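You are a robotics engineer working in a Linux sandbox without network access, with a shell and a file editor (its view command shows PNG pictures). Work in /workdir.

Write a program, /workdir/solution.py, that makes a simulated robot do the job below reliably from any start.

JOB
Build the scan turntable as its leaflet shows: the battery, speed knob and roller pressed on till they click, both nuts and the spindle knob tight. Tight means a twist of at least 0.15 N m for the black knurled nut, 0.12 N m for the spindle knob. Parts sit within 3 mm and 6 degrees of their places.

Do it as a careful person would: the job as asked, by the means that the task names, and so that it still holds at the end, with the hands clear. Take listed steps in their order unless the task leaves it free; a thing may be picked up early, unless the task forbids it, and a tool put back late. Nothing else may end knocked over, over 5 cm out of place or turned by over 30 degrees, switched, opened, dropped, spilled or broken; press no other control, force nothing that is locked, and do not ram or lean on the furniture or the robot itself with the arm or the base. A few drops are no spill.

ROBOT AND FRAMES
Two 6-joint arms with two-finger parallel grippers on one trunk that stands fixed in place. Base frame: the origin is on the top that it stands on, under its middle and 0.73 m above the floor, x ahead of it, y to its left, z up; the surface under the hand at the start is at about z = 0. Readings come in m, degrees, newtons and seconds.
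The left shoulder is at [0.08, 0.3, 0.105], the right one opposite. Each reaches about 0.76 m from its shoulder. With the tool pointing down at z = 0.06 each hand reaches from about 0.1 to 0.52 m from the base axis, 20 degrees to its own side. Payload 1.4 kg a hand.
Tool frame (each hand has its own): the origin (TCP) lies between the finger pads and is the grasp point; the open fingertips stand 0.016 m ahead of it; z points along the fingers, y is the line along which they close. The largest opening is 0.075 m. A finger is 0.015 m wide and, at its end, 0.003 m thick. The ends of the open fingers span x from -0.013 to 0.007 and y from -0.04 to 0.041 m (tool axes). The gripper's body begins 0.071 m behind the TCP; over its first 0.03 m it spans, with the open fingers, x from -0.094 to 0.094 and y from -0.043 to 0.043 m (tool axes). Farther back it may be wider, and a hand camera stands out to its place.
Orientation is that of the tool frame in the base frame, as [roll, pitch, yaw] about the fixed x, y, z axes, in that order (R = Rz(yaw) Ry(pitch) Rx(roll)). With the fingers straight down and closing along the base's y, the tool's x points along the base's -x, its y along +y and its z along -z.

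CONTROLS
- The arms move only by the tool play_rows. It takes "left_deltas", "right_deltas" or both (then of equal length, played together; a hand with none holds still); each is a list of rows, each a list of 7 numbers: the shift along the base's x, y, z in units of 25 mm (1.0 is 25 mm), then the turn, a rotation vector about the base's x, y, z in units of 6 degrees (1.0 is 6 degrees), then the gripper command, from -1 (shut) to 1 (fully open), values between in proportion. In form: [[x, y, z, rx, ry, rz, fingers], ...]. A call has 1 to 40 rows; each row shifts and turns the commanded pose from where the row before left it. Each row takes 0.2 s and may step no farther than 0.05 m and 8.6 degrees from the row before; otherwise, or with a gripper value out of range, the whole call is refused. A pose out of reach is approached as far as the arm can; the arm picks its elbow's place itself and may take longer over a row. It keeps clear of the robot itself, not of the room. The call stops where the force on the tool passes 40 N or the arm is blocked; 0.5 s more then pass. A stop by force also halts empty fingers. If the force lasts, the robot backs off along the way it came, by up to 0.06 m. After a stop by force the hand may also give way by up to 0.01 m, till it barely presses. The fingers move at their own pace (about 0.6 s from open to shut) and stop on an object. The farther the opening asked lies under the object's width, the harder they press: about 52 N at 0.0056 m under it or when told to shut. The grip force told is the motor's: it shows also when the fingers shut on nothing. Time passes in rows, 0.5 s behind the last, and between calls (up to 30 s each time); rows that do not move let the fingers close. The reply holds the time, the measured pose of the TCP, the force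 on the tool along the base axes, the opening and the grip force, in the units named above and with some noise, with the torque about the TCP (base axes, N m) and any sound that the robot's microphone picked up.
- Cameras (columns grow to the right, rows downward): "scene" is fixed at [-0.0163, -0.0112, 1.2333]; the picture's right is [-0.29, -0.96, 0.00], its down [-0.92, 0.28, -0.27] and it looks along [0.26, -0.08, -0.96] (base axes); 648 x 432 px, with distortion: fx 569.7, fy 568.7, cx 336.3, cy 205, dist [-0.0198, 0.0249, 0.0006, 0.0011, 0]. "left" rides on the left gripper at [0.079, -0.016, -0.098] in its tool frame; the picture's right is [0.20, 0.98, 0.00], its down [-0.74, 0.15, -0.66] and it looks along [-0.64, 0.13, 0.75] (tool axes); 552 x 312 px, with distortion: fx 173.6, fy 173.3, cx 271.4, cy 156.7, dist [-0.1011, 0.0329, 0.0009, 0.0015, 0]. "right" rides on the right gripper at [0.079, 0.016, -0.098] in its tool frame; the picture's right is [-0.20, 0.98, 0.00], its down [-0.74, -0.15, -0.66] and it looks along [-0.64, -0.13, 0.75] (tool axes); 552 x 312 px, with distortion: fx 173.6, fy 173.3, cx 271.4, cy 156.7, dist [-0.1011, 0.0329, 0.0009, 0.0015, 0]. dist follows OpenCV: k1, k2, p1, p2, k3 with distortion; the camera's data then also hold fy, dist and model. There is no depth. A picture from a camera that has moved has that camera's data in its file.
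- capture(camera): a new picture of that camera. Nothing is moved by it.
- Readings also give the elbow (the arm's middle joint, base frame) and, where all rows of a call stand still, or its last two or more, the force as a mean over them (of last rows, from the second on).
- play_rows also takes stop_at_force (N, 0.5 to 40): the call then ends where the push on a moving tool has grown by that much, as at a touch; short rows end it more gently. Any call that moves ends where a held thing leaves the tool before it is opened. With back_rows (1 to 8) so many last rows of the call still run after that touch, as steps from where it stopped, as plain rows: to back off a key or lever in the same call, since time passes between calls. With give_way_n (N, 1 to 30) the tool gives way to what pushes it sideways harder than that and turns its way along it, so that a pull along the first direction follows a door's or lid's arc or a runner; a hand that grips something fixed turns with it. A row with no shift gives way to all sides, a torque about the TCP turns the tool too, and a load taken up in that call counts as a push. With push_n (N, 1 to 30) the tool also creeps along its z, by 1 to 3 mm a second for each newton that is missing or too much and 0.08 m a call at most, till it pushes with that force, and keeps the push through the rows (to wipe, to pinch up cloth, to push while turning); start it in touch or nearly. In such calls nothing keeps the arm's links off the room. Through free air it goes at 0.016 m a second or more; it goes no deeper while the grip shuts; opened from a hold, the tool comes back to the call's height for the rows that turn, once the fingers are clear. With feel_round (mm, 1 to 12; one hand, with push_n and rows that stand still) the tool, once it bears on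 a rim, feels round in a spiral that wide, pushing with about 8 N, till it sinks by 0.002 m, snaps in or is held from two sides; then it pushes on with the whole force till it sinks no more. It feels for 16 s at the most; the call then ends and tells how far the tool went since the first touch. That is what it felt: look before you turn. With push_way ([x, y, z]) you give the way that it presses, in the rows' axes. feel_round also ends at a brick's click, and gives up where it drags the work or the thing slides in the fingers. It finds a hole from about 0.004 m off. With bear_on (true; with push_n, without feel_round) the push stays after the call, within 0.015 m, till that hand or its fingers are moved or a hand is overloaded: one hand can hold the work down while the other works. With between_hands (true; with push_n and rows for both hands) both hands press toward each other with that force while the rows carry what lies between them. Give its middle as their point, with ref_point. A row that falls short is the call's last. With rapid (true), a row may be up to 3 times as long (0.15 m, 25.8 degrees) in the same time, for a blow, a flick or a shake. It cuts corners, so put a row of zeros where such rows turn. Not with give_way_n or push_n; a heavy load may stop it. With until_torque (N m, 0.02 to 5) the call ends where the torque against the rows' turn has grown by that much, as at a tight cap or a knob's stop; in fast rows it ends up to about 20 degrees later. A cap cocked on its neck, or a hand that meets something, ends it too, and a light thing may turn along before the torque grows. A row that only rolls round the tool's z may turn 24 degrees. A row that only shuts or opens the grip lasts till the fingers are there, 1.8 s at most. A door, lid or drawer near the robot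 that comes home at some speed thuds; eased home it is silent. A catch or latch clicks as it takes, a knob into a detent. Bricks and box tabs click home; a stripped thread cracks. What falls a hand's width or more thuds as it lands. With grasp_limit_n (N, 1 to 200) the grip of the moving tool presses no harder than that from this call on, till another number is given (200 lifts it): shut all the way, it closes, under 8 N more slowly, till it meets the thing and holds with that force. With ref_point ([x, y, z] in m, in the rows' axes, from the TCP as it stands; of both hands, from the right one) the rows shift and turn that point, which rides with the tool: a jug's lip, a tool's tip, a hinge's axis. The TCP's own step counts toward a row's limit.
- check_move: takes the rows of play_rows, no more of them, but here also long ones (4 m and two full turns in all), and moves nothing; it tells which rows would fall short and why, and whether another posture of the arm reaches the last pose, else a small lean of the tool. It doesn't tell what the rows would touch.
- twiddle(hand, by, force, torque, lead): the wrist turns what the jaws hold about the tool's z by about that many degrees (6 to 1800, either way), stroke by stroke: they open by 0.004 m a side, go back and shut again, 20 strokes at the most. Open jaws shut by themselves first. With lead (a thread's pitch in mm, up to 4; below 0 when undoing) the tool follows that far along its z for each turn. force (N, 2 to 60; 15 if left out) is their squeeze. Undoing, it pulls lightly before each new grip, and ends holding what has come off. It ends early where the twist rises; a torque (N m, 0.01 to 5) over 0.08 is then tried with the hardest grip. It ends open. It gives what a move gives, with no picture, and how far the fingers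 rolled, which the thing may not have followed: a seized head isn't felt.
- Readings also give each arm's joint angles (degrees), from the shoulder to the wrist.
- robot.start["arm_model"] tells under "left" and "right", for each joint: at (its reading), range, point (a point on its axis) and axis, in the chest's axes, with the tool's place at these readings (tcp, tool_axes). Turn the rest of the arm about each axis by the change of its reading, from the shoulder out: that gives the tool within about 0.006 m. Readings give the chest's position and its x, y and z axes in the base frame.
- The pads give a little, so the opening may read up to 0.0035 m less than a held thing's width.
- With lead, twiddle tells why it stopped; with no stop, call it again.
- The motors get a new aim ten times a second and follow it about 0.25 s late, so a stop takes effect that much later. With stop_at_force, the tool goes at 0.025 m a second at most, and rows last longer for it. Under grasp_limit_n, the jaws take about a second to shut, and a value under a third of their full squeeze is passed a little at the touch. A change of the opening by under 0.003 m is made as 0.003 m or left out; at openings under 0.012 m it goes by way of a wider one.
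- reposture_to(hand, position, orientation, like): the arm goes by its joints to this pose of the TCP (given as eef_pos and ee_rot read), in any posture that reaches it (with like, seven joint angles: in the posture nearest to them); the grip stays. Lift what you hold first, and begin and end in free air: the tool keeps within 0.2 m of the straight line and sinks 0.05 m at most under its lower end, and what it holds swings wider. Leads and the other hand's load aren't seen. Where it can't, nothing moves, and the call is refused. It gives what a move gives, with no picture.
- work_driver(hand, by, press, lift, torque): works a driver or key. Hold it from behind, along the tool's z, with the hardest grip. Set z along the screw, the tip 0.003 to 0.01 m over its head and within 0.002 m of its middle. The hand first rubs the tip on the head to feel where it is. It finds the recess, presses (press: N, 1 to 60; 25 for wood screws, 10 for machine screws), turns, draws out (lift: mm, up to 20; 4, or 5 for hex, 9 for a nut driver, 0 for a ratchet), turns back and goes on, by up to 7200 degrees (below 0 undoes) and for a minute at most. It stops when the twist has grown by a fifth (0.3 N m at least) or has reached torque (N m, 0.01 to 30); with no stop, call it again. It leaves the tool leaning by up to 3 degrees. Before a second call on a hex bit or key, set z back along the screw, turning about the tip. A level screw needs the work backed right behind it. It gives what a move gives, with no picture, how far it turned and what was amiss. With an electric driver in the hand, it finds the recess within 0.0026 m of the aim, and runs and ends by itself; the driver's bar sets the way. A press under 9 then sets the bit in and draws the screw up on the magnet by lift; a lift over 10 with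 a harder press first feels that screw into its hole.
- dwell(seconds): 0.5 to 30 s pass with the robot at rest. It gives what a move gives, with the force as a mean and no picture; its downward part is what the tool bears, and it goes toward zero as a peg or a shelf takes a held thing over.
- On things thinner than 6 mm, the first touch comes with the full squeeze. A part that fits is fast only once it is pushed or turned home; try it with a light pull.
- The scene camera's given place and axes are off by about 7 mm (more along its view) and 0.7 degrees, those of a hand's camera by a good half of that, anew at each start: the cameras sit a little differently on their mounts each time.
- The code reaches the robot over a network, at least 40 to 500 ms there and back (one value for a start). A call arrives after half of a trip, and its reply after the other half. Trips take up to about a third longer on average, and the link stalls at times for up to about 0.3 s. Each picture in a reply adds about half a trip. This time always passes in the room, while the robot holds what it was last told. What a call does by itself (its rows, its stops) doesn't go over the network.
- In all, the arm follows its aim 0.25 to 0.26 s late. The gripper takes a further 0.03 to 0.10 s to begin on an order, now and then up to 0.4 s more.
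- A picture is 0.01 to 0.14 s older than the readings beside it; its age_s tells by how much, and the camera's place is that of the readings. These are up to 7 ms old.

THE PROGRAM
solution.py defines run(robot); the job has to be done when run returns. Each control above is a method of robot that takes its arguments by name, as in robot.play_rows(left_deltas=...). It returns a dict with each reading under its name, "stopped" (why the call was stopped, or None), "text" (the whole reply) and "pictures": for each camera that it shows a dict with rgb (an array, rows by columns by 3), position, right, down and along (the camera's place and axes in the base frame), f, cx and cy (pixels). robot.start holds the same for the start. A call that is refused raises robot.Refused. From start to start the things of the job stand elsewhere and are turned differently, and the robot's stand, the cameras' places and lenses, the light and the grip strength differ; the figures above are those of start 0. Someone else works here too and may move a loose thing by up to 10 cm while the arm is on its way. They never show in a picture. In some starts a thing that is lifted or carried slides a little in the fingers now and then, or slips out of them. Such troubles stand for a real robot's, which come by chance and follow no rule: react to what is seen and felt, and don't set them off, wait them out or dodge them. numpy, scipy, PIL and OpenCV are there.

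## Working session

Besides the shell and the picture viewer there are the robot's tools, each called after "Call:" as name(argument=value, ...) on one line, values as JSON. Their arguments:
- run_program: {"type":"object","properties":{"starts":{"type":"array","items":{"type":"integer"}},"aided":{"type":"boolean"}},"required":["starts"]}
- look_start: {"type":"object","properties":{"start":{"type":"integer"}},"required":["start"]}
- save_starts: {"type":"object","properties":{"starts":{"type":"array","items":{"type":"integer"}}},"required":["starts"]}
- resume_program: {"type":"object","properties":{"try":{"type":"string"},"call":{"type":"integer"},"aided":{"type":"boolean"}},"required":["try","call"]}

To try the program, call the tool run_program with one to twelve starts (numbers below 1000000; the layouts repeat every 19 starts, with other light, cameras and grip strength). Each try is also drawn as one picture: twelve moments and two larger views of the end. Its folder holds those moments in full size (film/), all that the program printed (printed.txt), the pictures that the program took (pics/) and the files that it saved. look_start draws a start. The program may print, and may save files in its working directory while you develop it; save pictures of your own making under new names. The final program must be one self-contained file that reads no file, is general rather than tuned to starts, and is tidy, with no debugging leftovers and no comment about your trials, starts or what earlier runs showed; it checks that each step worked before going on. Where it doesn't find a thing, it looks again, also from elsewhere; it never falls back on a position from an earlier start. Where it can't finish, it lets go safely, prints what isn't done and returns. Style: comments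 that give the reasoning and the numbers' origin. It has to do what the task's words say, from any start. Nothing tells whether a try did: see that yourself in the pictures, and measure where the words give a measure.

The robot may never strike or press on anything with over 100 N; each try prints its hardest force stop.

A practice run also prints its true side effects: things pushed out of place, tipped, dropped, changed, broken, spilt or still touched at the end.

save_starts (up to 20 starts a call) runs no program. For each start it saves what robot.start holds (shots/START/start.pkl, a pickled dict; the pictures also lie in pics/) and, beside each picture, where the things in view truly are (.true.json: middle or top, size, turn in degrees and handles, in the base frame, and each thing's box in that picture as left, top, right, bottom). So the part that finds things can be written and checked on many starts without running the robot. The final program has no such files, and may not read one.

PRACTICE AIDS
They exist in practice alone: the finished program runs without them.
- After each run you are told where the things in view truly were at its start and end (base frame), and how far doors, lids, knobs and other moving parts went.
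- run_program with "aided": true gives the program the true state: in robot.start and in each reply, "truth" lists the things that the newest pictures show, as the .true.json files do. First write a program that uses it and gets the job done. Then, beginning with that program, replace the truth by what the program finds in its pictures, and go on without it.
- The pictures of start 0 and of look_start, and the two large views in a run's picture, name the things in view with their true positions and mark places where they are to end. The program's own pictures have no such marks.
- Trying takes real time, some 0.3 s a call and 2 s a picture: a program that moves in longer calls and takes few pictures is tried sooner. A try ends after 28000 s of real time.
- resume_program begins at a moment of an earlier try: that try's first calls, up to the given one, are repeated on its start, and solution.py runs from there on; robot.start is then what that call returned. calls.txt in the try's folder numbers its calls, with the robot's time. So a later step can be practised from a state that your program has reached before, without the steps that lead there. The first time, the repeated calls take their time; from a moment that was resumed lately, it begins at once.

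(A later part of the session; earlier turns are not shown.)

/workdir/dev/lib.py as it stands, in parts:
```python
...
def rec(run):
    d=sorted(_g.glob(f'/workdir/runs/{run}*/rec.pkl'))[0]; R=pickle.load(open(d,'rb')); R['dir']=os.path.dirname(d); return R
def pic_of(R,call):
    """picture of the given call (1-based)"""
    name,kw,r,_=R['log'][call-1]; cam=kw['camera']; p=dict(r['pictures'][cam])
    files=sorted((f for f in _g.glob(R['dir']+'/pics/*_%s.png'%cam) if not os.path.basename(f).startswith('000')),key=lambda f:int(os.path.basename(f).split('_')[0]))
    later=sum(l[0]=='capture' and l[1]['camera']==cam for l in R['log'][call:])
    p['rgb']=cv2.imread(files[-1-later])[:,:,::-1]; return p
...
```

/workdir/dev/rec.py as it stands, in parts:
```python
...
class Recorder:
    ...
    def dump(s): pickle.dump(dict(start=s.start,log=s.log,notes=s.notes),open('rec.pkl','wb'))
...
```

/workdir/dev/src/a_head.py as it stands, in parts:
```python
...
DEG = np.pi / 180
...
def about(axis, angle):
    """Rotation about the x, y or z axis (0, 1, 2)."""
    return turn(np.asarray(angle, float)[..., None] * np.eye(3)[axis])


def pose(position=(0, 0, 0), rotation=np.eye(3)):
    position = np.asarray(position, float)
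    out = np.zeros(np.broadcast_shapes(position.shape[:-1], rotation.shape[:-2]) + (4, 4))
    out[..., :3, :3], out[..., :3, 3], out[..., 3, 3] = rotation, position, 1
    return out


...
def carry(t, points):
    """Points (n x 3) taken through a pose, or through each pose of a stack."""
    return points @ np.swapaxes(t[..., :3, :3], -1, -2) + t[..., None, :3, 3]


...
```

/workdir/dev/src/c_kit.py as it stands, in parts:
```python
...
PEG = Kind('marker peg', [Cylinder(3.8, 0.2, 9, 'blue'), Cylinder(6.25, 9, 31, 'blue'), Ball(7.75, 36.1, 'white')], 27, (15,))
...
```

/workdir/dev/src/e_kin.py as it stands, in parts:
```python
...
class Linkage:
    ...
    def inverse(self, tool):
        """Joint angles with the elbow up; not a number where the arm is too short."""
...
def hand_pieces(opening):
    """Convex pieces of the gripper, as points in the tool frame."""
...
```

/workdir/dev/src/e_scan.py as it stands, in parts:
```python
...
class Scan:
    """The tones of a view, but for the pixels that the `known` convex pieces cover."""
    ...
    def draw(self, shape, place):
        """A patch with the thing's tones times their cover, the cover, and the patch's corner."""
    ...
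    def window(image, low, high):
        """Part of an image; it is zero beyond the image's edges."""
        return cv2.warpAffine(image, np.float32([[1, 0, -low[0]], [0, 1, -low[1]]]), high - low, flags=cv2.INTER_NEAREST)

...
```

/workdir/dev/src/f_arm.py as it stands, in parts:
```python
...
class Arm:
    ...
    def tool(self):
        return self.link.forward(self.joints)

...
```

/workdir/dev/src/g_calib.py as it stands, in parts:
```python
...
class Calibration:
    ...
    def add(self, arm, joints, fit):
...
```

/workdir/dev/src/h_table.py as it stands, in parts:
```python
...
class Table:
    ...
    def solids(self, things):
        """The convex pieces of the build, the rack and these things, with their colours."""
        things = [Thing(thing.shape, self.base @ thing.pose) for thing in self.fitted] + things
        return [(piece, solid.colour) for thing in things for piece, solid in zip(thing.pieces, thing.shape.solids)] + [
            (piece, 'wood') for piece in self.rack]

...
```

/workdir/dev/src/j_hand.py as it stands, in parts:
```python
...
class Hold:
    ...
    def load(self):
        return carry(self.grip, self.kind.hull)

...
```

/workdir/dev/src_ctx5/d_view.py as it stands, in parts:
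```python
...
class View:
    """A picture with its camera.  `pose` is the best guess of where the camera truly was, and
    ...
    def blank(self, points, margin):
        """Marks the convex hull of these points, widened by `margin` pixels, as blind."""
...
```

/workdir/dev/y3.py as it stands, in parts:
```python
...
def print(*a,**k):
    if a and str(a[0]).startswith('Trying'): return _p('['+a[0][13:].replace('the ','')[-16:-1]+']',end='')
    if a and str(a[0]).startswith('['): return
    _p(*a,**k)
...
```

```bash
cd /workdir/dev; cat src/k_job.py
```

```text
# ---------------------------------------------------------------------------
# The job.
# ---------------------------------------------------------------------------

OVER_PARTS = 0.085  # With the TCP this high, the fingers pass over any loose part, wherever it is.


class Job:
    def __init__(self, robot):
        self.robot, self.arms = robot, [Arm(robot, side) for side in ('left', 'right')]
        self.table, self.done = Table(self.arms), 0
        self.hold = self.thread = None  # The part that is being carried, or else screwed down.
        self.sight = None  # The scan of the scene camera's picture before the last move, with the build in it.
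        self.slipped = False  # Whether that move let a part slip.
        self.leads = []  # Where it has left a part that had fallen.
        self.scene_error = np.eye(4)  # From where the scene camera is said to be to where it is.

    # Getting about.

    def make_way(self, arm=None):
        """Parks the arms, but for this one."""
        for other in self.arms:
            if other is not arm and not other.parked:
                self.cross(other, PARKED)

    def travel(self, arm, goal):
        """Takes an arm to these joint angles, with the other one parked."""
        self.make_way(arm)
        self.cross(arm, goal)

    def cross(self, arm, goal):
        if not arm.reaches(goal, 0):
            raise Setback(f'the {arm.side} arm cannot reach there')
        load = self.hold.load if self.hold and self.hold.arm is arm else np.zeros((0, 3))
        floor = OVER_PARTS + np.max(-load @ arm.tool[2, :3] - 0.02, initial=0)
        way, lack = arm.route(self.table.terrain(arm), goal, load, floor)
        if lack > 3 * MM: say('route lacks', round(lack * 1e3))  # DEV
        if lack > 0.02:
            raise Setback(f'the {arm.side} arm has no clear way')
        arm.bias = arm.bias * np.exp(-length(goal - arm.goal) / (45 * DEG))  # It holds only near where it was learnt.
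        arm.follow(way, 0.8 if len(load) else 1.0)

    # Looking.

    def overlook(self):
        """A picture of the scene camera, with the arms out of its way."""
        self.make_way()
        view = View(self.robot.capture(camera='scene')['pictures']['scene'])
        view.pose = self.scene_error @ view.told
        return view

    def outlooks(self):
        """Pictures of the table by the hands, as each raised arm swings over it."""
        for arm in self.arms:
            for swing in 0, 25, 50:
                arm.follow(np.radians([swing, 0, 80, 85, 90, 0]), 1.0)
                yield arm.look()
            arm.follow(PARKED, 1.0)

    def locate_base(self, overview):
        for view in itertools.chain([overview], self.outlooks()):
            base = find_base(self.table.scan(view, with_build=True), Assembly(self.table.fitted))
            if base is not None:
                self.table.base = base
                return
        raise Setback('the base is nowhere to be seen')

    def vantages(self, arm, target, distances, margin):
        """Postures, in random order and above all loose parts, from which a hand looks down at a point."""
        terrain = self.table.terrain(arm, [block((0, 600), (-700, 700), (0, 55))])
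        postures, cameras = arm.vantages(terrain, target, distances, margin)
        return RANDOM.permutation(postures[unit(cameras[:, :3, 3] - target)[:, 2] > 0.5])

    def peer(self, target, earlier=()):
        """A picture of a point by the nearer hand that can see it, 35 degrees or more from the earlier ones; or None."""
        for arm in sorted(self.arms, key=lambda arm: length(arm.link.points[0] - target)):
            postures = self.vantages(arm, target, (0.16, 0.2, 0.25), 0.015)
            fresh = [(joints, eye) for joints, eye in zip(postures, (arm.link.forward(postures) @ arm.mount)[:, :3, 3])
                     if all(unit(eye - target) @ unit(view.eye - target) < np.cos(35 * DEG) for view in earlier)]
            for joints, eye in fresh[:25]:
                self.make_way(arm)
                if not self.table.build.hides(target[None], eye)[0] and arm.admits(joints, arm.span):
                    try:
                        self.travel(arm, joints)
                    except Setback:  # There are other places to look at.
                        return self.recover()
                    return arm.look()

    def calibrate(self):
        """Has each hand look at the base from the postures that tell most about the arm's errors."""
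        calibration = Calibration(self.arms, self.table.base)
        for arm in self.arms:
            self.make_way(arm)
            seen = 0
            for _ in range(14):
                # Until the first pictures are in, the hand may be 2 cm from where it is reckoned.
                distances, margin = ((0.25, 0.29, 0.33), 0.03) if seen < 2 else ((0.18, 0.23, 0.29), 0.015)
                postures = self.vantages(arm, raised(self.table.base, 0.03)[:3, 3], distances, margin)[:60]
                postures = sorted(postures, key=lambda joints: -calibration.gain(arm, joints))
                self.travel(arm, next((joints for joints in postures if arm.admits(joints, arm.span)), PARKED))
                seen += calibration.learn(arm.look())
                self.table.base = calibration.base()
                if seen == 8:
                    break
            else:
                raise Setback(f'the {arm.side} hand does not recognise the base')

    def get_bearings(self):
        """Finds the base and the fixtures, and calibrates the arms and then the scene camera on the base."""
        table, first = self.table, self.overlook()
        self.locate_base(first)
        table.chart(first)
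        self.calibrate()
        view = self.overlook()
        # The scene camera's given pose is off by about 7 mm and 0.7 degrees.
        doubt = spread(8 * MM, 0.7 * DEG, arm=table.base[:3, 3] - view.eye)
        before, after = (search_fit(table.scan(v, with_build=True).view, BASE, table.base, doubt) for v in (first, view))
        note('scene', match=after.match, m0=before.match, pose=after.pose, first=before.pose, base=table.base)  # DEV
        if max(before.match, after.match) > 0.42:  # Where an arm hides the base, 0.2 of its edges match by chance.
            shift = length(np.subtract(*view.project(np.array([before.pose, after.pose])[:, :3, 3])))
            if min(before.match, after.match) < 0.33 or shift > 4:
                raise Setback('the base was moved during calibration')
            self.scene_error = table.base @ inverse(after.pose)
            view.pose = self.scene_error @ view.told
        table.chart(view)

    def seek_stray(self, kind, lead):
        """Looks from three sides for a part that lies anyhow near this point; tells whether it is there."""
        table, views = self.table, []
        while len(views) < 3 and (view := self.peer(raised(pose(lead), 8 * MM)[:3, 3], views)):
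            views.append(view)
            note('peer', kind=kind, cam=view.pose, tool=view.arm.tool, w=view.arm.opening, lead=lead)  # DEV
        if not views:
            return False
        nearby = lambda thing: length(underneath(thing.shape, thing.pose) - lead) < 0.04
        table.loose = [thing for thing in table.loose if not (thing.shape is kind and thing.fallen and nearby(thing))]
        known = [thing for thing in table.loose if thing.worth > SURE or table.trusts(thing) and not nearby(thing)]
        part = find_stray(kind, [Scan(view, table.fixtures) for view in views], table.solids(known), [table.build] + known, lead)
        note('found', kind=kind, pose=part.pose, gain=part.gain, quality=part.quality, known=[(t.shape, t.pose) for t in known])  # DEV
        # A dark part on the dark plate shows by its edges alone, of which 0.55 or more match.
        if part.gain + part.quality - 0.15 * sum(overlap(part, old) for old in table.mistakes if old.fallen) < 0.55:
            return False
        part.worth = SURE + part.quality
        table.loose = [thing for thing in table.loose if thing in known or not overlap(thing, part)] + [part]
        return True

    def survey(self, kind):
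        """Brings the table up to date, and hunts with the hands for a part of this kind if none shows."""
        table, view = self.table, self.overlook()
        earlier, self.sight = self.sight, table.scan(view, with_build=True)
        if Fit(self.sight.view, table.build.shape, table.base, spread(2 * MM, 0.5 * DEG)).match < 0.42:
            self.locate_base(view)
        table.take_stock(view)
        leads = self.leads + (table.leads(kind, self.sight.news(earlier), 3) if self.slipped else [])
        self.leads, self.slipped = [], False
        if any(self.seek_stray(kind, lead) for lead in leads):
            return
        for target in table.hiding_places(kind):
            if closer := self.peer(target):
                table.examine(closer, target)
        if not any(map(table.trusts, table.parts(kind))):
            known = table.solids([thing for thing in table.loose if thing.worth > SURE])
            signs = self.sight.evidence([colour for _, _, colours in skin(kind) for colour in colours], known)
            any(self.seek_stray(kind, lead) for lead in table.leads(kind, signs, 5))
        if not table.parts(kind):
            raise Setback(f'no loose {kind.name} is to be seen')

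    # Handling.

    def pick(self, move):
        arm, part, kind, table = move.arm, move.part, move.part.shape, self.table
        arm.span, rise = min(WIDEST, move.width + move.spare), headroom(kind, part.pose)
        self.travel(arm, arm.lifted(arm.link.inverse(raised(part.pose @ move.grip, rise)), OVER_PARTS))
        arm.learn()
        table.examine(arm.look(), part.pose[:3, 3])
        if part not in table.parts(kind) or part.worth < SURE:
            raise Setback(f'the {kind.name} is not where it was seen')
        terrain = table.terrain(arm, without=part if part.fallen else None)
        if not np.isfinite(tool_costs(arm, terrain, (part.pose @ move.grip)[None], arm.span, rise, 2 * MM)[0]):
            raise Setback(f'there is no room for this grip on the {kind.name}')
        arm.slide(raised(part.pose @ move.grip, rise))
        drift = np.zeros(3)
        for _ in range(3):
            drift = arm.land(raised(part.pose @ move.grip, 0.5 * MM), drift)
            # The second view comes from another side, and so mends the first one's error in depth.
            view = arm.look()
            fit = search_fit(view, kind, part.pose, part.doubt + spread(0.5 * MM, 0.2 * DEG), table.around(part))
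            note('low', kind=kind, cam=view.pose, tool=arm.tool, w=arm.opening, pose=fit.pose, guess=part.pose, match=fit.match)  # DEV
            if fit.match < 0.4:
                raise Setback(f'the {kind.name} is not between the fingers')
            off, part.pose = length(gap(fit.pose, part.pose)[:2]), fit.pose
            if off < 2 * MM:
                break
        arm.set_fingers(0)
        # The pads give by up to 3.5 mm.
        if not -4.5 * MM < arm.opening - move.width < 2.5 * MM:
            arm.set_fingers(move.width + move.spare)
            table.mistakes.append(copy.copy(part))
            raise Setback(f'the fingers did not close on the {kind.name}')
        self.hold = Hold(arm, part)
        table.loose.remove(part)
        arm.rise(15 * MM)
        if not self.hold.measure([table.build]):
            raise Setback(f'the {kind.name} is not in the fingers as it should be')

    def bring(self, place, height=0.0):
        """Takes the held part to this pose, or above it if the TCP is to be at this height."""
        arm = self.hold.arm
        self.travel(arm, arm.lifted(arm.link.inverse(place @ inverse(self.hold.grip)), height))
        self.hold.check()

    def let_go(self):
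        hold, arm, self.hold = self.hold, self.hold.arm, None
        clear = headroom(hold.kind, hold.thing.pose)
        arm.relax()
        arm.set_fingers(hold.width + 12 * MM)
        arm.rise(clear)

    def set_down(self, place):
        arm = self.hold.arm
        self.bring(raised(place, 20 * MM))
        arm.learn()
        self.hold.measure([self.table.build])
        arm.slide(raised(place, 2 * MM) @ inverse(self.hold.grip))
        for _ in range(4):
            if arm.held_up < 4 * MM:
                arm.slide(raised(arm.sent, -4 * MM))
        kind, rest = self.hold.kind, self.hold.thing.pose
        stands = lean_of(place) < 35 * DEG and carry(place, kind.hull)[:, 2].min() < 2 * MM
        self.table.loose.append(Sighting(kind, levelled(rest) if stands else rest, quality=SURE))
        self.let_go()

    def insert(self, step, turn):
        hold, table = self.hold, self.table
        for attempt, tries in enumerate((8, 16)):
            if attempt:  # The part may have shifted in the fingers.
                self.bring(raised(hold.origin, 20 * MM))
                hold.measure([table.build])
            above = lambda: raised(table.base @ table.place(step, turn), step.top - step.seat + 10 * MM)
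            # A first look from above all pins tells whether the base is still where it was.
            self.bring(above(), 0.15)
            table.sight_base(hold.arm.look(), step, hold.thing)
            self.bring(above())
            hold.arm.learn()
            insertion = Insertion(table, hold, step, turn)
            if (attempt or not insertion.in_doubt) and insertion.run(tries):
                return
        raise Setback(f'the {hold.kind.name} does not go into its place')

    def inspect(self, arm, step, turn, height):
        """Looks whether a part sits in its place, at this height: with the hand that has left it, and in
        doubt from elsewhere."""
        table = self.table
        place = lambda base: base @ levelled(table.place(step, turn), height)
        for attempt in range(3):
            view = self.peer(raised(place(table.base), step.kind.height)[:3, 3]) if attempt else arm.look()
            if not view:
                continue
            base = table.sight_base(view, step, Thing(step.kind, place(table.base)))
            others = [Thing(Assembly(table.fitted), base)]
            seated = Fit(view, step.kind, place(base), spread(0.6 * MM, 1 * DEG), others)
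            free = search_fit(view, step.kind, place(base), spread(6 * MM, 3 * DEG), others)
            note('inspect', kind=step.kind, cam=view.pose, tool=view.arm.tool, w=view.arm.opening, pose=seated.pose, off=gap(free.pose, place(base)), match=seated.match, m1=free.match, count=seated.count)  # DEV
            # A free fit may also match better by merely tilting, or sliding away along the line of sight.
            here, there = carry(np.array([place(base), free.pose]), step.kind.level * UP[None])[:, 0]
            same = length(np.cross(there - here, unit(view.eye - here))) < 2.2 * MM and there[2] < here[2] + 2 * MM
            # Where the part is missing, up to 0.55 of its edges match by chance.
            if seated.match > max(0.6, free.match - 0.12) or same and seated.match > 0.45 and free.match > 0.68:
                return True
        if free.match > 0.75 and there[2] > here[2] - 3 * MM:  # It has stuck on the way.
            table.loose.append(Sighting(step.kind, free.pose, quality=SURE + free.match))
        else:
            self.leads, self.slipped = [place(table.base)[:3, 3]], True
        return False

    def fit(self, step, turn):
        arm = self.hold.arm
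        self.insert(step, turn)
        if step.finish == 'screw':
            self.thread, self.hold = Tightening(self.table, self.hold, step, turn), None
            return self.tighten()
        self.let_go()
        if 'snap' not in arm.sounds and not self.inspect(arm, step, turn, step.seat):
            raise Setback(f'the {step.kind.name} does not sit in its place')
        self.table.fitted.append(Thing(step.kind, self.table.place(step, turn)))

    def return_to_thread(self, variety):
        """After a setback, takes a hand back over the part that was being screwed down."""
        thread = self.thread
        thread.use(*plan_twist(self.table, self.arms, thread.step, variety))
        arm, tool = thread.arm, thread.tools(0.0)
        arm.span, above = thread.hold.width + SPARE, arm.lifted(arm.link.inverse(tool), tool[2, 3] + 20 * MM)
        self.travel(arm, above)
        if not self.inspect(arm, thread.step, thread.turn, thread.place[2, 3]):
            self.thread = None
            raise Setback(f'the {thread.step.kind.name} has come off its thread')
        self.travel(arm, above)
        thread.sight()

    def tighten(self):
        thread = self.thread
        tight = thread.run()
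        self.thread, self.hold = None, thread.hold
        if not tight:
            raise Setback(f'the {thread.step.kind.name} is not on its thread')
        self.let_go()
        self.table.fitted.append(Thing(thread.step.kind, self.table.place(thread.step)))

    def put_back(self):
        """Sets the held part down where it came from.  One that had fallen is rather stood on the nearest bare spot."""
        arm, hold = self.hold.arm, self.hold
        arm.rise(hold.kind.height + 0.03)
        terrain, origin = self.table.terrain(arm), hold.origin[:3, 3]
        spots = [origin] * int(not astray(hold.origin)) + self.table.bare_spots(terrain, hold.kind, origin)
        for spot in spots:
            places = standing(*spot[:2], yaw_of(hold.origin) + YAWS * DEG)
            costs = tool_costs(arm, terrain, places @ inverse(hold.grip), hold.width + 12 * MM, 0.025)
            if costs.min() < 9:
                return self.set_down(places[np.argmin(costs)])
        self.set_down(hold.origin)

    def recover(self):
        """Sets down what is still held, and brings the hands clear."""
        if self.hold and not self.hold.lost:
            self.put_back()
        self.slipped, self.hold = self.slipped or bool(self.hold), None
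        for arm in self.arms:
            if not arm.parked:
                arm.relax()
                arm.set_fingers(max(arm.span, arm.opening + 10 * MM))
                arm.rise(0.03)
                self.cross(arm, PARKED)

    def persist(self, action, tries):
        """Runs an action till it gives True, with the count of the setbacks so far as its argument."""
        setbacks, tidy = 0, True
        for _ in range(tries):
            try:
                if not tidy:
                    self.recover()
                tidy = True
                if action(setbacks):
                    return
            except (Setback, self.robot.Refused) as setback:
                print(f'Trying anew: {setback}.')
                note('setback', text=str(setback), tb=traceback.format_exc())  # DEV
                setbacks, tidy = setbacks + 1, False
        raise Setback('there were too many setbacks')

    def advance(self, step, setbacks):
        """Makes one move for a step; tells whether that completed it."""
        if self.thread:
            self.return_to_thread(0.4 * setbacks)
            self.tighten()
            return True
        self.survey(step.kind)
        self.make_way()
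        parts = list(filter(self.table.trusts, self.table.parts(step.kind))) or self.table.parts(step.kind)[:1]
        if not (move := plan_move(self.table, self.arms, step, parts, 0.4 * setbacks)):
            self.table.disbelieve(parts)
            self.leads = [underneath(step.kind, part.pose) for part in parts if part.fallen]
            raise Setback(f'no grip takes the {step.kind.name} to its place')
        note('move', kind=step.kind, arm=move.arm.side, cost=move.cost, target=move.target, grip=move.grip, pose=move.part.pose)  # DEV
        fallen = move.part.fallen
        self.leads = [underneath(step.kind, move.part.pose)] * int(fallen)
        self.pick(move)
        self.leads = []
        if move.target is None:
            self.fit(step, move.turn)
        else:
            self.set_down(move.target)
            self.leads = [underneath(step.kind, move.target)] * int(fallen)  # It may roll, or topple again.
        return move.target is None

    def prepare(self):
        for arm in self.arms:
            arm.follow([arm.lifted(arm.joints, 0.22), PARKED], 1.0)
        self.persist(lambda setbacks: self.get_bearings() or True, 3)

    def work(self, step):
        self.persist(lambda setbacks: self.advance(step, setbacks), 12)

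    def run(self):
        try:
            self.prepare()
            for step in STEPS:
                self.work(step)
                self.done += 1
        except Setback as setback:
            print(f'Giving up: {setback}.  Not fitted:', ', '.join(step.kind.name for step in STEPS[self.done:]) + '.')
        self.persist(lambda setbacks: self.recover() or True, 3)


def run(robot):
    Job(robot).run()
```

```bash
cd /workdir/dev; cat > t121.py <<'EOF'
"""peg pecks: table of all contact pecks"""
from lib import *
import glob,os,pickle
out=[]
for d in sorted(glob.glob('/workdir/runs/04[0-8]_start*')+glob.glob('/workdir/runs/03[68]_start*')):
    run=os.path.basename(d)
    try: R=rec(run)
    except Exception as e: continue
    kind=None; seq=[]
    for n in R['notes']:
        if n['tag']=='move':
            if seq: out.append((run,seq))
            kind=n['kind']; seq=[]
        elif kind=='marker peg' and n['tag'] in('peck','rock','sink','square','inspect','setback','swing'):
            seq.append({k:v for k,v in n.items() if k not in('cam','tool','pose','tb')})
    if seq: out.append((run,seq))
pickle.dump(out,open('/tmp/pegs.pkl','wb')); print(len(out))
EOF
time python t121.py; cat > t122.py <<'EOF'
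import pickle,numpy as np
out=pickle.load(open('/tmp/pegs.pkl','rb'))
rows=[]
for run,seq in out:
    P=[n for n in seq if n['tag']=='peck' and n['depth']<0.0812]
    if not P: continue
    s=''
    for n in seq:
        if n['tag']=='peck' and n['depth']<0.0812: s+=' P(%.0f,%.0f|%.0f)'%(n['at'][0]*1e3,n['at'][1]*1e3,n['h']*1e3)
        if n['tag']=='rock': s+=' R%.0f'%(n['h']*1e3)
        if n['tag']=='sink' and n['rocks']: s+=' sR%.0f'%(n['h']*1e3)
        if n['tag']=='setback': s+=' SETBACK '+n['text'][-20:]
    n=P[0]; rows.append((n['at'][0]*1e3,n['at'][1]*1e3,n['h']*1e3,n['up']*1e3,n['depth']*1e3,n['F'][2],len(P)))
    if len(P)>1 or 'R' in s: print(run,n['call'],'d%.0f'%(n['depth']*1e3),s)
rows=np.array(rows); print(len(rows),'first-peck in:',np.mean(rows[:,6]==1))
ok=rows[rows[:,6]==1]
print('depth pct',np.percentile(ok[:,4],[5,50,95]),'h',np.percentile(ok[:,2],[5,25,50,75,95,99]),'up',np.percentile(ok[:,3],[5,25,50,75,95]),'F',np.percentile(ok[:,5],[5,50,95]))
print('lateral',np.percentile(np.hypot(ok[:,0],ok[:,1]),[25,50,75,95]))
EOF
python t122.py
```

```text
245
036_start14 1179 d71  P(-1,-0|80) P(-1,-1|81) P(-0,-2|81) P(1,1|81) P(-1,-2|81) P(0,0|81) P(2,-1|81) P(-2,0|80) P(-2,-2|78) R77 sR73 sR72
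036_start26 811 d71  P(0,1|79) R72
036_start26 835 d69  P(-1,3|79) R79 P(2,-1|73)
036_start33 1043 d68  P(1,0|80) P(0,-1|81) P(-0,1|81) P(1,-3|72)
036_start39 894 d71  P(-2,-2|81) P(-2,-1|81) P(-1,0|81) P(0,2|73)
038_start47 850 d70  P(-1,1|80) P(-0,0|81) P(-0,0|81) P(-1,0|81) P(0,0|81) P(1,-1|80) P(-0,-1|81) P(2,-1|81) P(-1,-1|71)
038_start48 1274 d71  P(0,-0|79) R79 P(-1,-0|80) P(-1,-0|81) P(-2,-1|81) P(0,1|82) P(1,-1|81) P(-3,-0|81) P(-3,-3|81) P(-0,-0|78) R78 P(0,1|80) R80 P(-3,-1|81) P(-2,-1|81) P(-3,-0|81) P(2,-1|82) P(1,-2|81) P(-5,-2|74)
038_start49 895 d67  P(-2,-2|79) R78 sR78 sR70 sR69 SETBACK not sit in its place SETBACK ker peg to its place SETBACK ker peg to its place SETBACK ker peg to its place SETBACK ker peg to its place SETBACK ker peg to its place
038_start50 886 d70  P(-1,1|80) P(0,1|77)
040_start57 870 d71  P(2,6|81) P(-1,2|81) P(0,0|81) P(-0,-1|81) P(-0,0|81) P(-2,-4|72) P(1,-2|73)
040_start58 822 d69  P(2,2|81) P(-1,0|72)
040_start58 849 d71  P(0,-3|81) P(-2,2|72)
040_start66 924 d70  P(1,1|79) R78 P(0,-0|79) R79 P(-1,-2|78) R71
040_start74 854 d73  P(-1,-3|80) R80 P(-1,0|80) P(1,2|76)
040_start74 888 d72  P(2,2|78) R72
042_start16 870 d71  P(-1,-1|79) R80 P(-0,0|80) P(0,0|75)
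042_start209 853 d69  P(-4,4|77) sR77 sR77 sR77 P(-1,-1|73)
042_start65 834 d70  P(-2,3|80) P(-1,3|81) P(-1,2|81) P(0,1|81) P(-0,-0|73)
042_start65 867 d70  P(-1,1|80) R80 P(1,-1|73)
042_start68 918 d67  P(-2,-2|79) R78 P(-2,-1|80) P(-0,-0|81) P(1,-0|81) P(-0,2|81) P(3,-2|81) P(2,1|81) P(2,-1|81) P(-2,-3|78) R77 sR77 sR77 sR69 sR68 P(-0,-1|80) P(1,-0|81) P(1,1|81) P(3,1|81) P(1,-2|81) P(-0,-0|81) P(-1,1|81) P(2,1|81) P(3,-1|81) P(-1,6|72) SETBACK ot go into its place
046_start332 911 d68  P(-0,1|71) P(-1,-1|81) P(1,-1|72) P(-1,1|71) P(2,2|73) SETBACK ot go into its place
046_start332 985 d69  P(-1,-1|72) P(3,-2|73) SETBACK m cannot reach there
046_start339 863 d71  P(-1,-1|78) R70
046_start356 831 d68  P(1,-1|82) P(1,-1|78) R73
046_start356 866 d70  P(-1,-1|79) R79 P(1,1|71)
047_start400 809 d69  P(1,-0|81) P(-1,1|81) P(0,0|81) P(0,-1|81) P(-1,1|81) P(-1,2|80) P(0,1|81) P(-1,1|80) R71
047_start403 932 d70  P(-1,-1|81) P(-0,-0|72)
047_start403 997 d67  P(-0,-1|81) P(2,-0|72)
047_start404 863 d71  P(1,-3|80) P(-1,-0|79) R73
047_start404 898 d71  P(1,1|78) R79 P(-0,0|80) R72
048_start411 881 d70  P(-3,-4|79) R79 P(-1,-5|79) R74 sR73 P(2,3|72) P(-4,-2|78) R77 sR72 sR72 P(2,4|72) SETBACK not sit in its place
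048_start411 1048 d70  P(1,-0|81) P(-0,-2|80) P(0,-6|81) P(1,-1|74)
048_start414 895 d70  P(-0,1|80) P(-0,-2|72)
048_start416 808 d70  P(-1,-0|80) P(1,0|73)
048_start416 842 d73  P(-1,-2|81) P(-1,-1|81) P(-0,2|74)
048_start416 873 d72  P(1,3|78) R78 P(1,-0|77)
238 first-peck in: 0.865546218487395
depth pct [66.91793437 70.53293713 73.17777532] h [70.45365668 72.01574893 72.58900986 73.0650482  74.96222357 78.33794115] up [-0.18327543  1.11272543  2.03273718  3.72807875  6.07270512] F [0.4 2.2 4.4]
lateral [0.65317304 0.98786709 1.44843408 2.0866509 ]
real	0m6.395s
user	0m6.173s
sys	0m0.159s
```

```bash
cd /workdir/dev; sed -n 1,299p src/f_arm.py | grep -n "def dip" -A32; grep -n "def softness" -A40 src/f_arm.py; sed -n 60,113p src/c_kit.py
```

```text
206:    def dip(self, tool, drop):
207-        """Lowers the tool into a pose from `drop` above it.  Friction makes small corrections jump; but after
208-        a little swing to the side every joint comes the same way each time, so that the miss repeats."""
209-        over = raised(tool, max(drop, self.sent[2, 3] - tool[2, 3]))
210-        side = 2 * MM * self.link.frames(self.joints)[2][1]
211-        self.slide(raised(self.sent, over[2, 3] - self.sent[2, 3]), shifted(over, side), over, tool, step=6 * MM)
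212-
213-    def land(self, tool, drift):
214-        """Dips the open fingers till they are in this pose, allowing for the `drift` so far.  Gives the new drift."""
215-        for _ in range(4):
216-            self.dip(shifted(tool, -drift), 10 * MM)
217-            miss = (self.tool - tool)[:3] @ np.r_[PINCH, 1]
218-            drift = np.clip(drift + 0.7 * miss, -10 * MM, 10 * MM)
219-            note('land', miss=miss, drift=drift, bend=self.bend(self.joints))  # DEV
220-            if length(miss[:2]) < 1.5 * MM and abs(miss[2]) < 2 * MM:
221-                break
222-        return drift
223-
224-    def look(self):
225-        """A picture from the hand, with the fingers masked."""
226-        for _ in range(3):  # A picture is older than its readings, so the arm must have come to rest.
227-            before, view = self.tool, View(self.robot.capture(camera=self.side)['pictures'][self.side])
228-            self.sharpen(view.told @ inverse(self.told_mount))
229-            if length(gap(self.tool, before)[:3]) < 2 * MM:
230-                break
231-        view.arm, view.joints, view.pose = self, self.joints, self.tool @ self.mount
232-        for piece in hand_pieces(self.opening):
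233-            view.blank(carry(self.tool, piece), 3)
234-        return view
235-
236-    def clearances(self, terrain, joints, opening, load=np.zeros((0, 3))):
237-        """For each of a stack of postures, the room around each of the balls that fill the hand
238-        (its tips first) and the arm's links, and around the points of a load."""
186:    def softness(self, point):
187-        """How far below a point that the tool sticks on the command must lie, for each newton."""
188-        rates = self.link.jacobian(self.joints, point[None])[:3]
189-        return 1 / np.linalg.inv(rates / STIFFNESS @ rates.T)[2, 2]
190-
191-    def relax(self):
192-        """Takes the pressure off what the tool bears on."""
193-        self.goal, self.lag = self.joints, np.zeros(6)
194-        self.follow(self.goal)
195-
196-    def set_fingers(self, span):
197-        self.span = float(np.clip(span, 0, WIDEST))
198-        self.follow(self.goal)
199-
200-    def learn(self):
201-        """In free air, takes what the joints lack of their goal into the bias.  Each move scatters by
202-        0.2 degrees in every joint, so misses of that size count only half; friction explains 1.6 at most."""
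203-        miss = self.goal - self.joints
204-        self.bias = np.clip(self.bias + miss - 0.5 * np.clip(miss, -0.4 * DEG, 0.4 * DEG), -1.6 * DEG, 1.6 * DEG)
205-
206-    def dip(self, tool, drop):
207-        """Lowers the tool into a pose from `drop` above it.  Friction makes small corrections jump; but after
208-        a little swing to the side every joint comes the same way each time, so that the miss repeats."""
209-        over = raised(tool, max(drop, self.sent[2, 3] - tool[2, 3]))
210-        side = 2 * MM * self.link.frames(self.joints)[2][1]
211-        self.slide(raised(self.sent, over[2, 3] - self.sent[2, 3]), shifted(over, side), over, tool, step=6 * MM)
212-
213-    def land(self, tool, drift):
214-        """Dips the open fingers till they are in this pose, allowing for the `drift` so far.  Gives the new drift."""
215-        for _ in range(4):
216-            self.dip(shifted(tool, -drift), 10 * MM)
217-            miss = (self.tool - tool)[:3] @ np.r_[PINCH, 1]
218-            drift = np.clip(drift + 0.7 * miss, -10 * MM, 10 * MM)
219-            note('land', miss=miss, drift=drift, bend=self.bend(self.joints))  # DEV
220-            if length(miss[:2]) < 1.5 * MM and abs(miss[2]) < 2 * MM:
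221-                break
222-        return drift
223-
224-    def look(self):
225-        """A picture from the hand, with the fingers masked."""
226-        for _ in range(3):  # A picture is older than its readings, so the arm must have come to rest.
        rotation = about(1, lean * DEG) @ about(2, -yaw * DEG)
        return pose(-(rotation @ self.middle) * [1, 1, 0] - (self.hull @ rotation[2]).min() * UP, rotation)


CONTROLLER = Kind('speed controller', [Box((45.7, 35.6), 0.6, 17.5, 'blue'), Cylinder(5.7, 17.5, 20.4, 'metal'),
                                       Cylinder(2.8, 20.4, 30.3, 'metal')], 12.5, (36, 46), round=False, period=180)
BATTERY = Kind('battery', [Box((51.4, 29.4), 0.8, 19, 'green')], 15.5, (30, 52), round=False, period=180, marked=1,
               patches=[Box((42, 15), 19, 19, 'print')])
MOTOR = Kind('motor', [Cylinder(13.1, 0, 12.1, 'mirror'), Cylinder(13.2, 12.1, 23.3, 'copper'),
                       Cylinder(13.2, 23.3, 26.5, 'metal'), Cylinder(1.9, 26.5, 37.9, 'metal')], 24, (26,))
SPEED_KNOB = Kind('speed knob', [Cylinder(9.8, 0.5, 14.5, 'white')], 9, (20,), marked=-1)
ROLLER = Kind('roller', [Cylinder(7.9, 0.4, 11.8, 'orange')], 9, (16,), marked=-1)
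IDLER = Kind('idler', [Cylinder(22.2, 0.8, 11.8, 'black')], 9, (44,),
             rings=[(0, 0, 17.3, 11.8, -1), (0, 0, 5, 11.8, 1)], patches=[Cylinder(17.3, 11.8, 11.8, 'yellow')])
DRUM = Kind('drum', [Cylinder(28.2, 1, 12.1, 'white'), Cylinder(16.1, 12.1, 22.1, 'white')], 20.5, (32,),
            rings=[(0, 0, 5.6, 22.1, 1)])
POST = Kind('ball post', [Cylinder(8.85, 0.3, 44.1, 'dark'), Ball(5.45, 46.9, 'chrome')], 33, (18,), marked=1)
BRIDGE = Kind('bridge', [Box((25.8, 110.3), 0, 10.1, 'red')], 8.5, (0, 26), round=False, period=180,
              rings=[(0, y, 4.1, 10.1, 1) for _, y in STUDS])
NUT = Kind('nut', [Cylinder(7, 0, 4, 'black'), Cylinder(10.9, 4, 15.8, 'black')], 12, (22,), rings=[(0, 0, 3.1, 15.8, 1)])
BOSSES = thirds(48)
PLATTER = Kind('platter', [Cylinder(64, 0.5, 6, 'grey'), Cylinder(15, 6, 22, 'grey')]
               + [Cylinder(7.8, 6, 15.3, 'grey', at=at) for at in BOSSES], 17.5, (30,), period=120,
               rings=[(0, 0, 5.6, 22, 1)] + [(*at, 4.3, 15.3, 1) for at in BOSSES])
SPINDLE_KNOB = Kind('spindle knob', [Cylinder(16.7, 0.5, 14, 'mirror'), Cylinder(16.5, 14, 15, 'metal')], 9, (33,), marked=-1)
PEG = Kind('marker peg', [Cylinder(3.8, 0.2, 9, 'blue'), Cylinder(6.25, 9, 31, 'blue'), Ball(7.75, 36.1, 'white')], 27, (15,))


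class Step:
    """A part and its place, `at` (mm) on the base or on the part that is its `host`.  Heights are
    of the part's foot above the table: it meets nothing above `top`, is reckoned at `rim` when it
    bears on the pin or the hole's mouth, goes in from up to `play` off, and ends at `seat`.  Some
    go in by only a short `lead` before they have to be pressed or screwed."""

    def __init__(self, kind, at, top, rim, seat, play, finish=None, host=None, lead=0):
        self.kind, self.at, self.finish, self.host = kind, np.array(at) * MM, finish, host
        self.top, self.rim, self.seat, self.play, self.lead = np.array([top, rim, seat, play, lead]) * MM


# The leaflet's steps, in its order.
STEPS = [Step(CONTROLLER, PINS, 22, 21.2, 14, 0.9),
         Step(BATTERY, FRAME, 20.5, 18.6, 14, 1.3, 'click', lead=3),
         Step(MOTOR, MOTOR_RING, 26.5, 25.2, 14, 1.5),
         Step(SPEED_KNOB, (0, 0), 45, 44, 35, 0.9, 'click', CONTROLLER),
         Step(ROLLER, (0, 0), 53.5, 53.0, 44, 0.9, 'click', MOTOR),
         Step(IDLER, AXLE, 61.5, 60.4, 44, 1.1),
         Step(DRUM, SPINDLE, 97, 87, 44, 1.3),
         *[Step(POST, at, 26.5, 25.1, 14, 1.2) for at in POST_RINGS],
         Step(BRIDGE, MOTOR_RING, 77, 75.8, 58, 1.5),
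         *[Step(NUT, at, 77, 76.3, 68, 1.5, 'screw', lead=2.8) for at in STUDS],
         Step(PLATTER, SPINDLE, 97, 87, 66, 1.3),
         Step(SPINDLE_KNOB, SPINDLE, 97, 96.7, 89.5, 1.5, 'screw', lead=2),
         *[Step(PEG, at, 82.5, 81.2, 72, 1.0, host=PLATTER) for at in BOSSES]]
KINDS = list(dict.fromkeys(step.kind for step in STEPS))
```

```bash
cd /workdir/dev; sed -n 1,135p src/e_scan.py
```

```text
# ---------------------------------------------------------------------------
# Finding things: each kind is drawn into the picture, to see where it explains the colours.
# ---------------------------------------------------------------------------

# A tone is log brightness, log red over green, and log blue over green, all counted from the
# mat's, so that exposure and colour cast drop out.  These are the measured tones of upper faces.
TONES = {'white': (0.5, 0.31, 0.1), 'chrome': (0.2, 0.3, 0.1), 'metal': (0.05, 0.28, 0.11), 'grey': (-0.25, 0.28, 0.17),
         'dark': (-0.6, 0.24, 0.12), 'black': (-0.75, 0.23, 0.13), 'hole': (-1, 0.25, 0.12),
         'blue': (-0.22, -0.05, 0.62), 'green': (-0.25, -0.38, -0.28), 'print': (0.15, 0.08, -0.05),
         'yellow': (-0.05, 0.5, -1.1), 'orange': (-0.15, 0.98, -0.41), 'copper': (-0.1, 0.75, -0.25),
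         'red': (-0.38, 1.41, 0.23), 'wood': (0.05, 0.57, -0.25), 'mirror': (0.28, 0.14, 0.07)}
SHADE = np.array([-0.4, -0.1, -0.05])  # What a side face differs by.
ROUGHLY = spread(3 * MM, 3 * DEG)
TONE_WEIGHTS = np.float32([1, 2.5, 2.5])  # Brightness varies 2.5 times as much as hue does.


def grown(mask, pixels):
    return cv2.dilate(mask.astype(np.uint8), cv2.getStructuringElement(cv2.MORPH_ELLIPSE, (2 * pixels + 1,) * 2)) > 0


def astray(place):
    """Whether a part at this place does not stand on the mat, as it does at first."""
    return lean_of(place) > 6 * DEG or place[2, 3] > 5 * MM


def underneath(kind, place):
    """The point under the middle of a part at this place, at the height at which it rests."""
    return np.r_[carry(place, kind.middle[None])[0, :2], max(0.0, carry(place, kind.hull)[:, 2].min())]


class Sighting(Thing):
    """`gain` is how much of the picture's difference from bare mat the thing explains;
    `quality`, up to 1, how fully it does so, and how clear of other things it stands.  `worth`
    is how far it is believed, and `doubt` the covariance of its pose."""
    upside_down = False  # Then `pose` is that of an upright part with the same outline.

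    def __init__(self, shape, place, gain=0.0, quality=0.5):
        super().__init__(shape, place)
        self.gain, self.quality, self.worth, self.doubt = gain, quality, quality, ROUGHLY

    @property
    def fallen(self):
        return self.upside_down or astray(self.pose)


class Scan:
    """The tones of a view, but for the pixels that the `known` convex pieces cover."""
    BORDER = 4

    def __init__(self, view, known=()):
        self.view = view = copy.copy(view)
        view.blind = view.blind.copy()
        for piece in known:
            view.blank(piece, 1)
        tones = np.log(view.rgb + 12) @ np.float32([[1 / 3, 1, 0], [1 / 3, -1, -1], [1 / 3, 0, 1]])
        green = (tones[..., 1] < -0.15) & (np.abs(tones[..., 2] + 0.13) < 0.15)
        self.tones = tones - np.median(tones[green], 0) if green.any() else tones
        # Shadows only darken the mat; glare brightens it and washes out its colour.
        light, red, blue = cv2.split(cv2.GaussianBlur(self.tones, (0, 0), 0.8))
        yellow = (blue < -0.5) & (np.abs(red - 0.3) < 0.35) & (light > -0.38)
        self.open = np.float32((view.blind == 0) & ~self.yellow_line(yellow))
        self.mat = self.open * ((np.abs(blue) < 0.11) & (red > -0.17) & (light > -0.7)
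                                & (red < np.interp(light, [-0.7, 0, 0.4], [0.06, 0.11, 0.23])))
        pure = self.open * ~grown(self.mat == 0, 1)
        self.backdrop = (cv2.GaussianBlur(self.tones * pure[..., None], (0, 0), 6)
                         / (cv2.GaussianBlur(pure, (0, 0), 6)[..., None] + 0.01))
        self.excess = (self.tones - self.backdrop) * TONE_WEIGHTS * self.open[..., None]

    def yellow_line(self, yellow):
        """The pixels of the line on the mat.  The idler's hub is yellow too, but only 35 mm wide."""
        labels = ndimage.label(yellow)[0]
        corners = [[[across.start, down.start], [across.stop, down.stop]] for down, across in ndimage.find_objects(labels)]
        long = [label for label, ends in enumerate(corners, 1) if length(np.subtract(*self.view.on_plane(ends))) > 0.08]
        return grown(np.isin(labels, long), 2)

    def draw(self, shape, place):
        """A patch with the thing's tones times their cover, the cover, and the patch's corner."""
        faces = []
        for solid, piece in zip(shape.solids, Thing(shape, place).pieces):
            # Of a ball, or of a solid that does not stand level, most of what shows faces up.
            level, tone = abs(place[2, 2]) > 0.9 and not isinstance(solid, Ball), np.array(TONES[solid.colour])
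            top = [(piece[piece[:, 2] > piece[:, 2].max() - MM], tone)]
            faces.append([(piece, tone + SHADE * level)] + top * int(level))
        faces = sum(sorted(faces, key=lambda solid: -length(solid[0][0].mean(0) - self.view.eye)), [])
        faces += [(carry(place, points), TONES[colour]) for points, colour in shape.patches if place[2, 2] > 0.9]
        pixels = self.view.project(np.vstack([points for points, _ in faces]))
        low = np.floor(pixels.min(0)).astype(int) - self.BORDER
        size = np.minimum(np.ceil(pixels.max(0)).astype(int) + self.BORDER + 1 - low, self.view.size)
        fine = 3 if size.max() < 50 else 1
        patch = np.zeros((*size[::-1] * fine, 4), np.float32)
        outlines = np.split(((pixels - low + 0.5) * fine).astype(np.int32), np.cumsum([len(points) for points, _ in faces]))
        for outline, (_, tone) in zip(outlines, faces):
            cv2.fillConvexPoly(patch, cv2.convexHull(outline), (*tone, 1))
        patch = cv2.GaussianBlur(cv2.resize(patch, size, interpolation=cv2.INTER_AREA), (0, 0), 0.7)
        return patch[..., :3], patch[..., 3], low

    @staticmethod
    def window(image, low, high):
        """Part of an image; it is zero beyond the image's edges."""
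        return cv2.warpAffine(image, np.float32([[1, 0, -low[0]], [0, 1, -low[1]]]), high - low, flags=cv2.INTER_NEAREST)

    def is_bare(self, thing, share=0.65):
        """Whether the picture shows the mat where this thing would be."""
        _, cover, low = self.draw(thing.shape, thing.pose)
        return (self.window(self.mat, low, low + cover.shape[::-1]) * cover).sum() > share * cover.sum()

    def lacks(self, thing):
        """Whether a thing is gone.  Glare may give it the mat's tone, but leaves its edges."""
        return self.is_bare(thing) and Fit(self.view, thing.shape, thing.pose, spread(1.5 * MM, 1 * DEG)).match < 0.5

    def match(self, shape, place, reach, count=1):
        """The best sightings of a thing within `reach` pixels of this place."""
        tones, cover, low = self.draw(shape, place)
        high = low + cover.shape[::-1]
        excess, visible, mat = (self.window(image, low - reach, high + reach) for image in (self.excess, self.open, self.mat))
        expected = (tones - cover[..., None] * self.window(self.backdrop, low, high).mean((0, 1))) * TONE_WEIGHTS
        power, body = (expected * expected).sum(2), cover > 0.1
        rim = grown(body, 3) & ~grown(body, 1)
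        total = lambda image, kernel: cv2.matchTemplate(image, kernel.astype(np.float32), cv2.TM_CCORR)
        gain = 2 * total(excess, expected) - total(visible, power)
        quality = (gain / np.maximum(total((excess * excess).sum(2), body), 0.6 * power.sum() + 1e-3)
                   * np.minimum(1, total(mat, rim) / np.maximum(0.85 * total(visible, rim), 0.5 * rim.sum() + 1)))
        score = np.maximum(gain, 0) * quality
        rows, columns = np.nonzero(score == cv2.dilate(score, np.ones((7, 7))))
        best = np.argsort(-quality[rows, columns])[:count]
        middle = carry(place, shape.middle[None])
        moved = self.view.on_plane(self.view.project(middle) + np.c_[columns[best], rows[best]] - reach, middle[0, 2])
        return [Sighting(shape, shifted(place, shift), gain[at], quality[at])
                for shift, at in zip(moved - middle, zip(rows[best], columns[best]))]

    def search(self, shape, postures, wanted, tile=64, least=0.45):
        """Sightings of a shape in any of these postures, wherever `wanted` holds for its middle.
        Within a tile of the picture a thing looks much the same, wherever it is."""
```

```bash
cd /workdir/dev; cat > t123.py <<'EOF'
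"""peg swing by colour"""
from lib import *
import glob,os,pickle
ANG=np.arange(-50,50.1,1)*DEG
def swing(view,tool,grip,thr=0.3):
    scan=Scan(view)
    blue=np.clip(scan.tones[...,2]-scan.tones[...,1]-thr,-0.3,0.3)*(view.blind==0).astype(np.float32)
    ball=carry(grip,PEG.solids[-1].middle[None])[0]
    grips=pose(ball,about(1,ANG))@pose(-ball)@grip
    def score(g):
        tones,cover,low=scan.draw(PEG,tool@g)
        return (np.maximum(tones[...,2]-tones[...,1],0)*scan.window(blue,low,low+cover.shape[::-1])).sum()
    s=np.array([score(g) for g in grips]); return np.degrees(ANG[s.argmax()]),s.max(),s[len(s)//2]
if __name__=='__main__':
  first=[]
  for d in sorted(glob.glob('/workdir/runs/04[0-8]_start*')):
    run=os.path.basename(d)
    try: R=rec(run)
    except Exception as e: continue
    kind=None; line=''; grip=None; n_p=0; seen=set()
    for n in R['notes']+[dict(tag='move',kind=None)]:
        if n['tag']=='move':
            if n_p>1: print(run,line)
            kind=n['kind']; line=''; grip=None; n_p=0
        if kind!='marker peg': continue
        if n['tag']=='held' and grip is None: grip=inverse(n['tool'])@(n['pose'])
        if n['tag']=='peck' and n['depth']<0.0812: line+=' P%.0f'%(n['h']*1e3); n_p+=1
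        if n['tag']=='rock': line+=' R'; n_p+=1
        if n['tag']=='inspect': line+=' I%.0f'%(n['match']*100); grip=None
        if n['tag'] in('base','held') and grip is not None and n['call'] not in seen and 'cam' in n:
            seen.add(n['call'])
            v=View(pic_of(R,n['call'])); v.pose=n['cam']
            for p in hand_pieces(n['w']): v.blank(carry(n['tool'],p),3)
            a,s,s0=swing(v,n['tool'],grip); line+=' %+.0f'%a
            if n_p==0: first.append((a,s,n['tag']=='held' and len(line)<5))
  first=np.array(first); print(len(first),np.percentile(first[:,0],[0,1,5,25,50,75,95,99,100]),np.percentile(first[:,1],[0,1,5,50,95]))
EOF
time python t123.py
```

```text
040_start57  +1 -2 -1 P81 P81 P81 P81 P81 P72 -3 P73 -2 -3 -3 -17 I82
040_start58  -6 -1 -1 P81 P72 -7 -50 I85
040_start58  +0 -2 -5 P81 P72 -34 -30 I88
040_start66  +0 -2 -2 P79 R P79 R P78 R -7 -31 I87
040_start74  -1 -3 -2 P80 R P80 P76 -3 -4 -4 -30 I70
040_start74  +1 -1 -2 P78 R -3 -3 -20 I86
042_start16  +0 -2 -1 P79 R P80 P75 -4 -4 -4 -18 I90
042_start209  +1 -3 -1 P77 P73 -5 -3 -5 -19 I74 I91
042_start65  +1 -3 -3 P80 P81 P81 P81 P73 -29 -26 I62 I84
042_start65  +0 +0 +4 P80 R P73 -2 -28 I84
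042_start68  -1 -3 -3 P79 R P80 P81 P81 P81 P81 P81 P81 -1 -3 -5 P78 R -24 P80 P81 P81 P81 P81 P81 P81 P81 P81 P72 -24 -3
046_start332  -1 -1 -1 P71 -8 -5 -3 -1 P81 -1 P72 -8 -10 +0 -2 -2 P71 -1 -1 -7 P73 -3 +0
046_start332  +0 -1 -1 P72 -1 -1 P73 -1 +0 -1 +0
046_start339  +0 -3 -3 P78 R -23 -6 -6 -20 I83
046_start356  -8 -4 -5 P82 +1 P78 R -10 -10 -10 -50 I88
046_start356  +0 -3 -3 P79 R -3 P71 -6 -31 I77
047_start400  -2 -1 -1 P81 +0 P81 +3 P81 +4 P81 +6 P81 +6 P80 +12 P81 +11 P80 R -14 -50 I32 I49
047_start403  -1 -4 -4 P81 -4 P72 -8 -10 -10 -10 -50 I78
047_start403  -2 -2 -2 P81 -2 P72 -12 -50 I88
047_start404  -2 -3 -3 P80 -3 P79 R -31 -27 I65 I93
047_start404  +1 +0 +2 P78 R +2 P80 R -2 -3 -3 -3 -3 -25 I85
048_start411  +0 +0 +3 P79 R -12 P79 R -32 -32 P72 -32 -32 -32 -32 -32 -32 -32 -32 P78 R -32 -32 P72 -32 -32 -32 -32 -32 -32 -32 -32 -27 I53 I47 I43
048_start411  -2 -2 -2 P81 -2 P80 +3 P81 +11 P74 -4 -4 -4 -4 -50 I86
048_start414  -1 +0 +0 P80 +0 P72 -7 -50 I94
048_start416  +0 -2 -1 P80 +0 P73 -3 -3 -3 -29 I83
048_start416  -1 -4 -4 P81 -4 P81 -4 P74 -4 -31 I82
048_start416  +1 -1 -1 P78 R +0 P77 -5 -5 -5 -18 I91
537 [-21.    -9.28  -4.    -2.    -1.     0.     1.     3.     4.  ] [ 0.    0.    1.72 44.06 59.44]
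real	0m47.884s
user	0m43.312s
sys	0m3.849s
```

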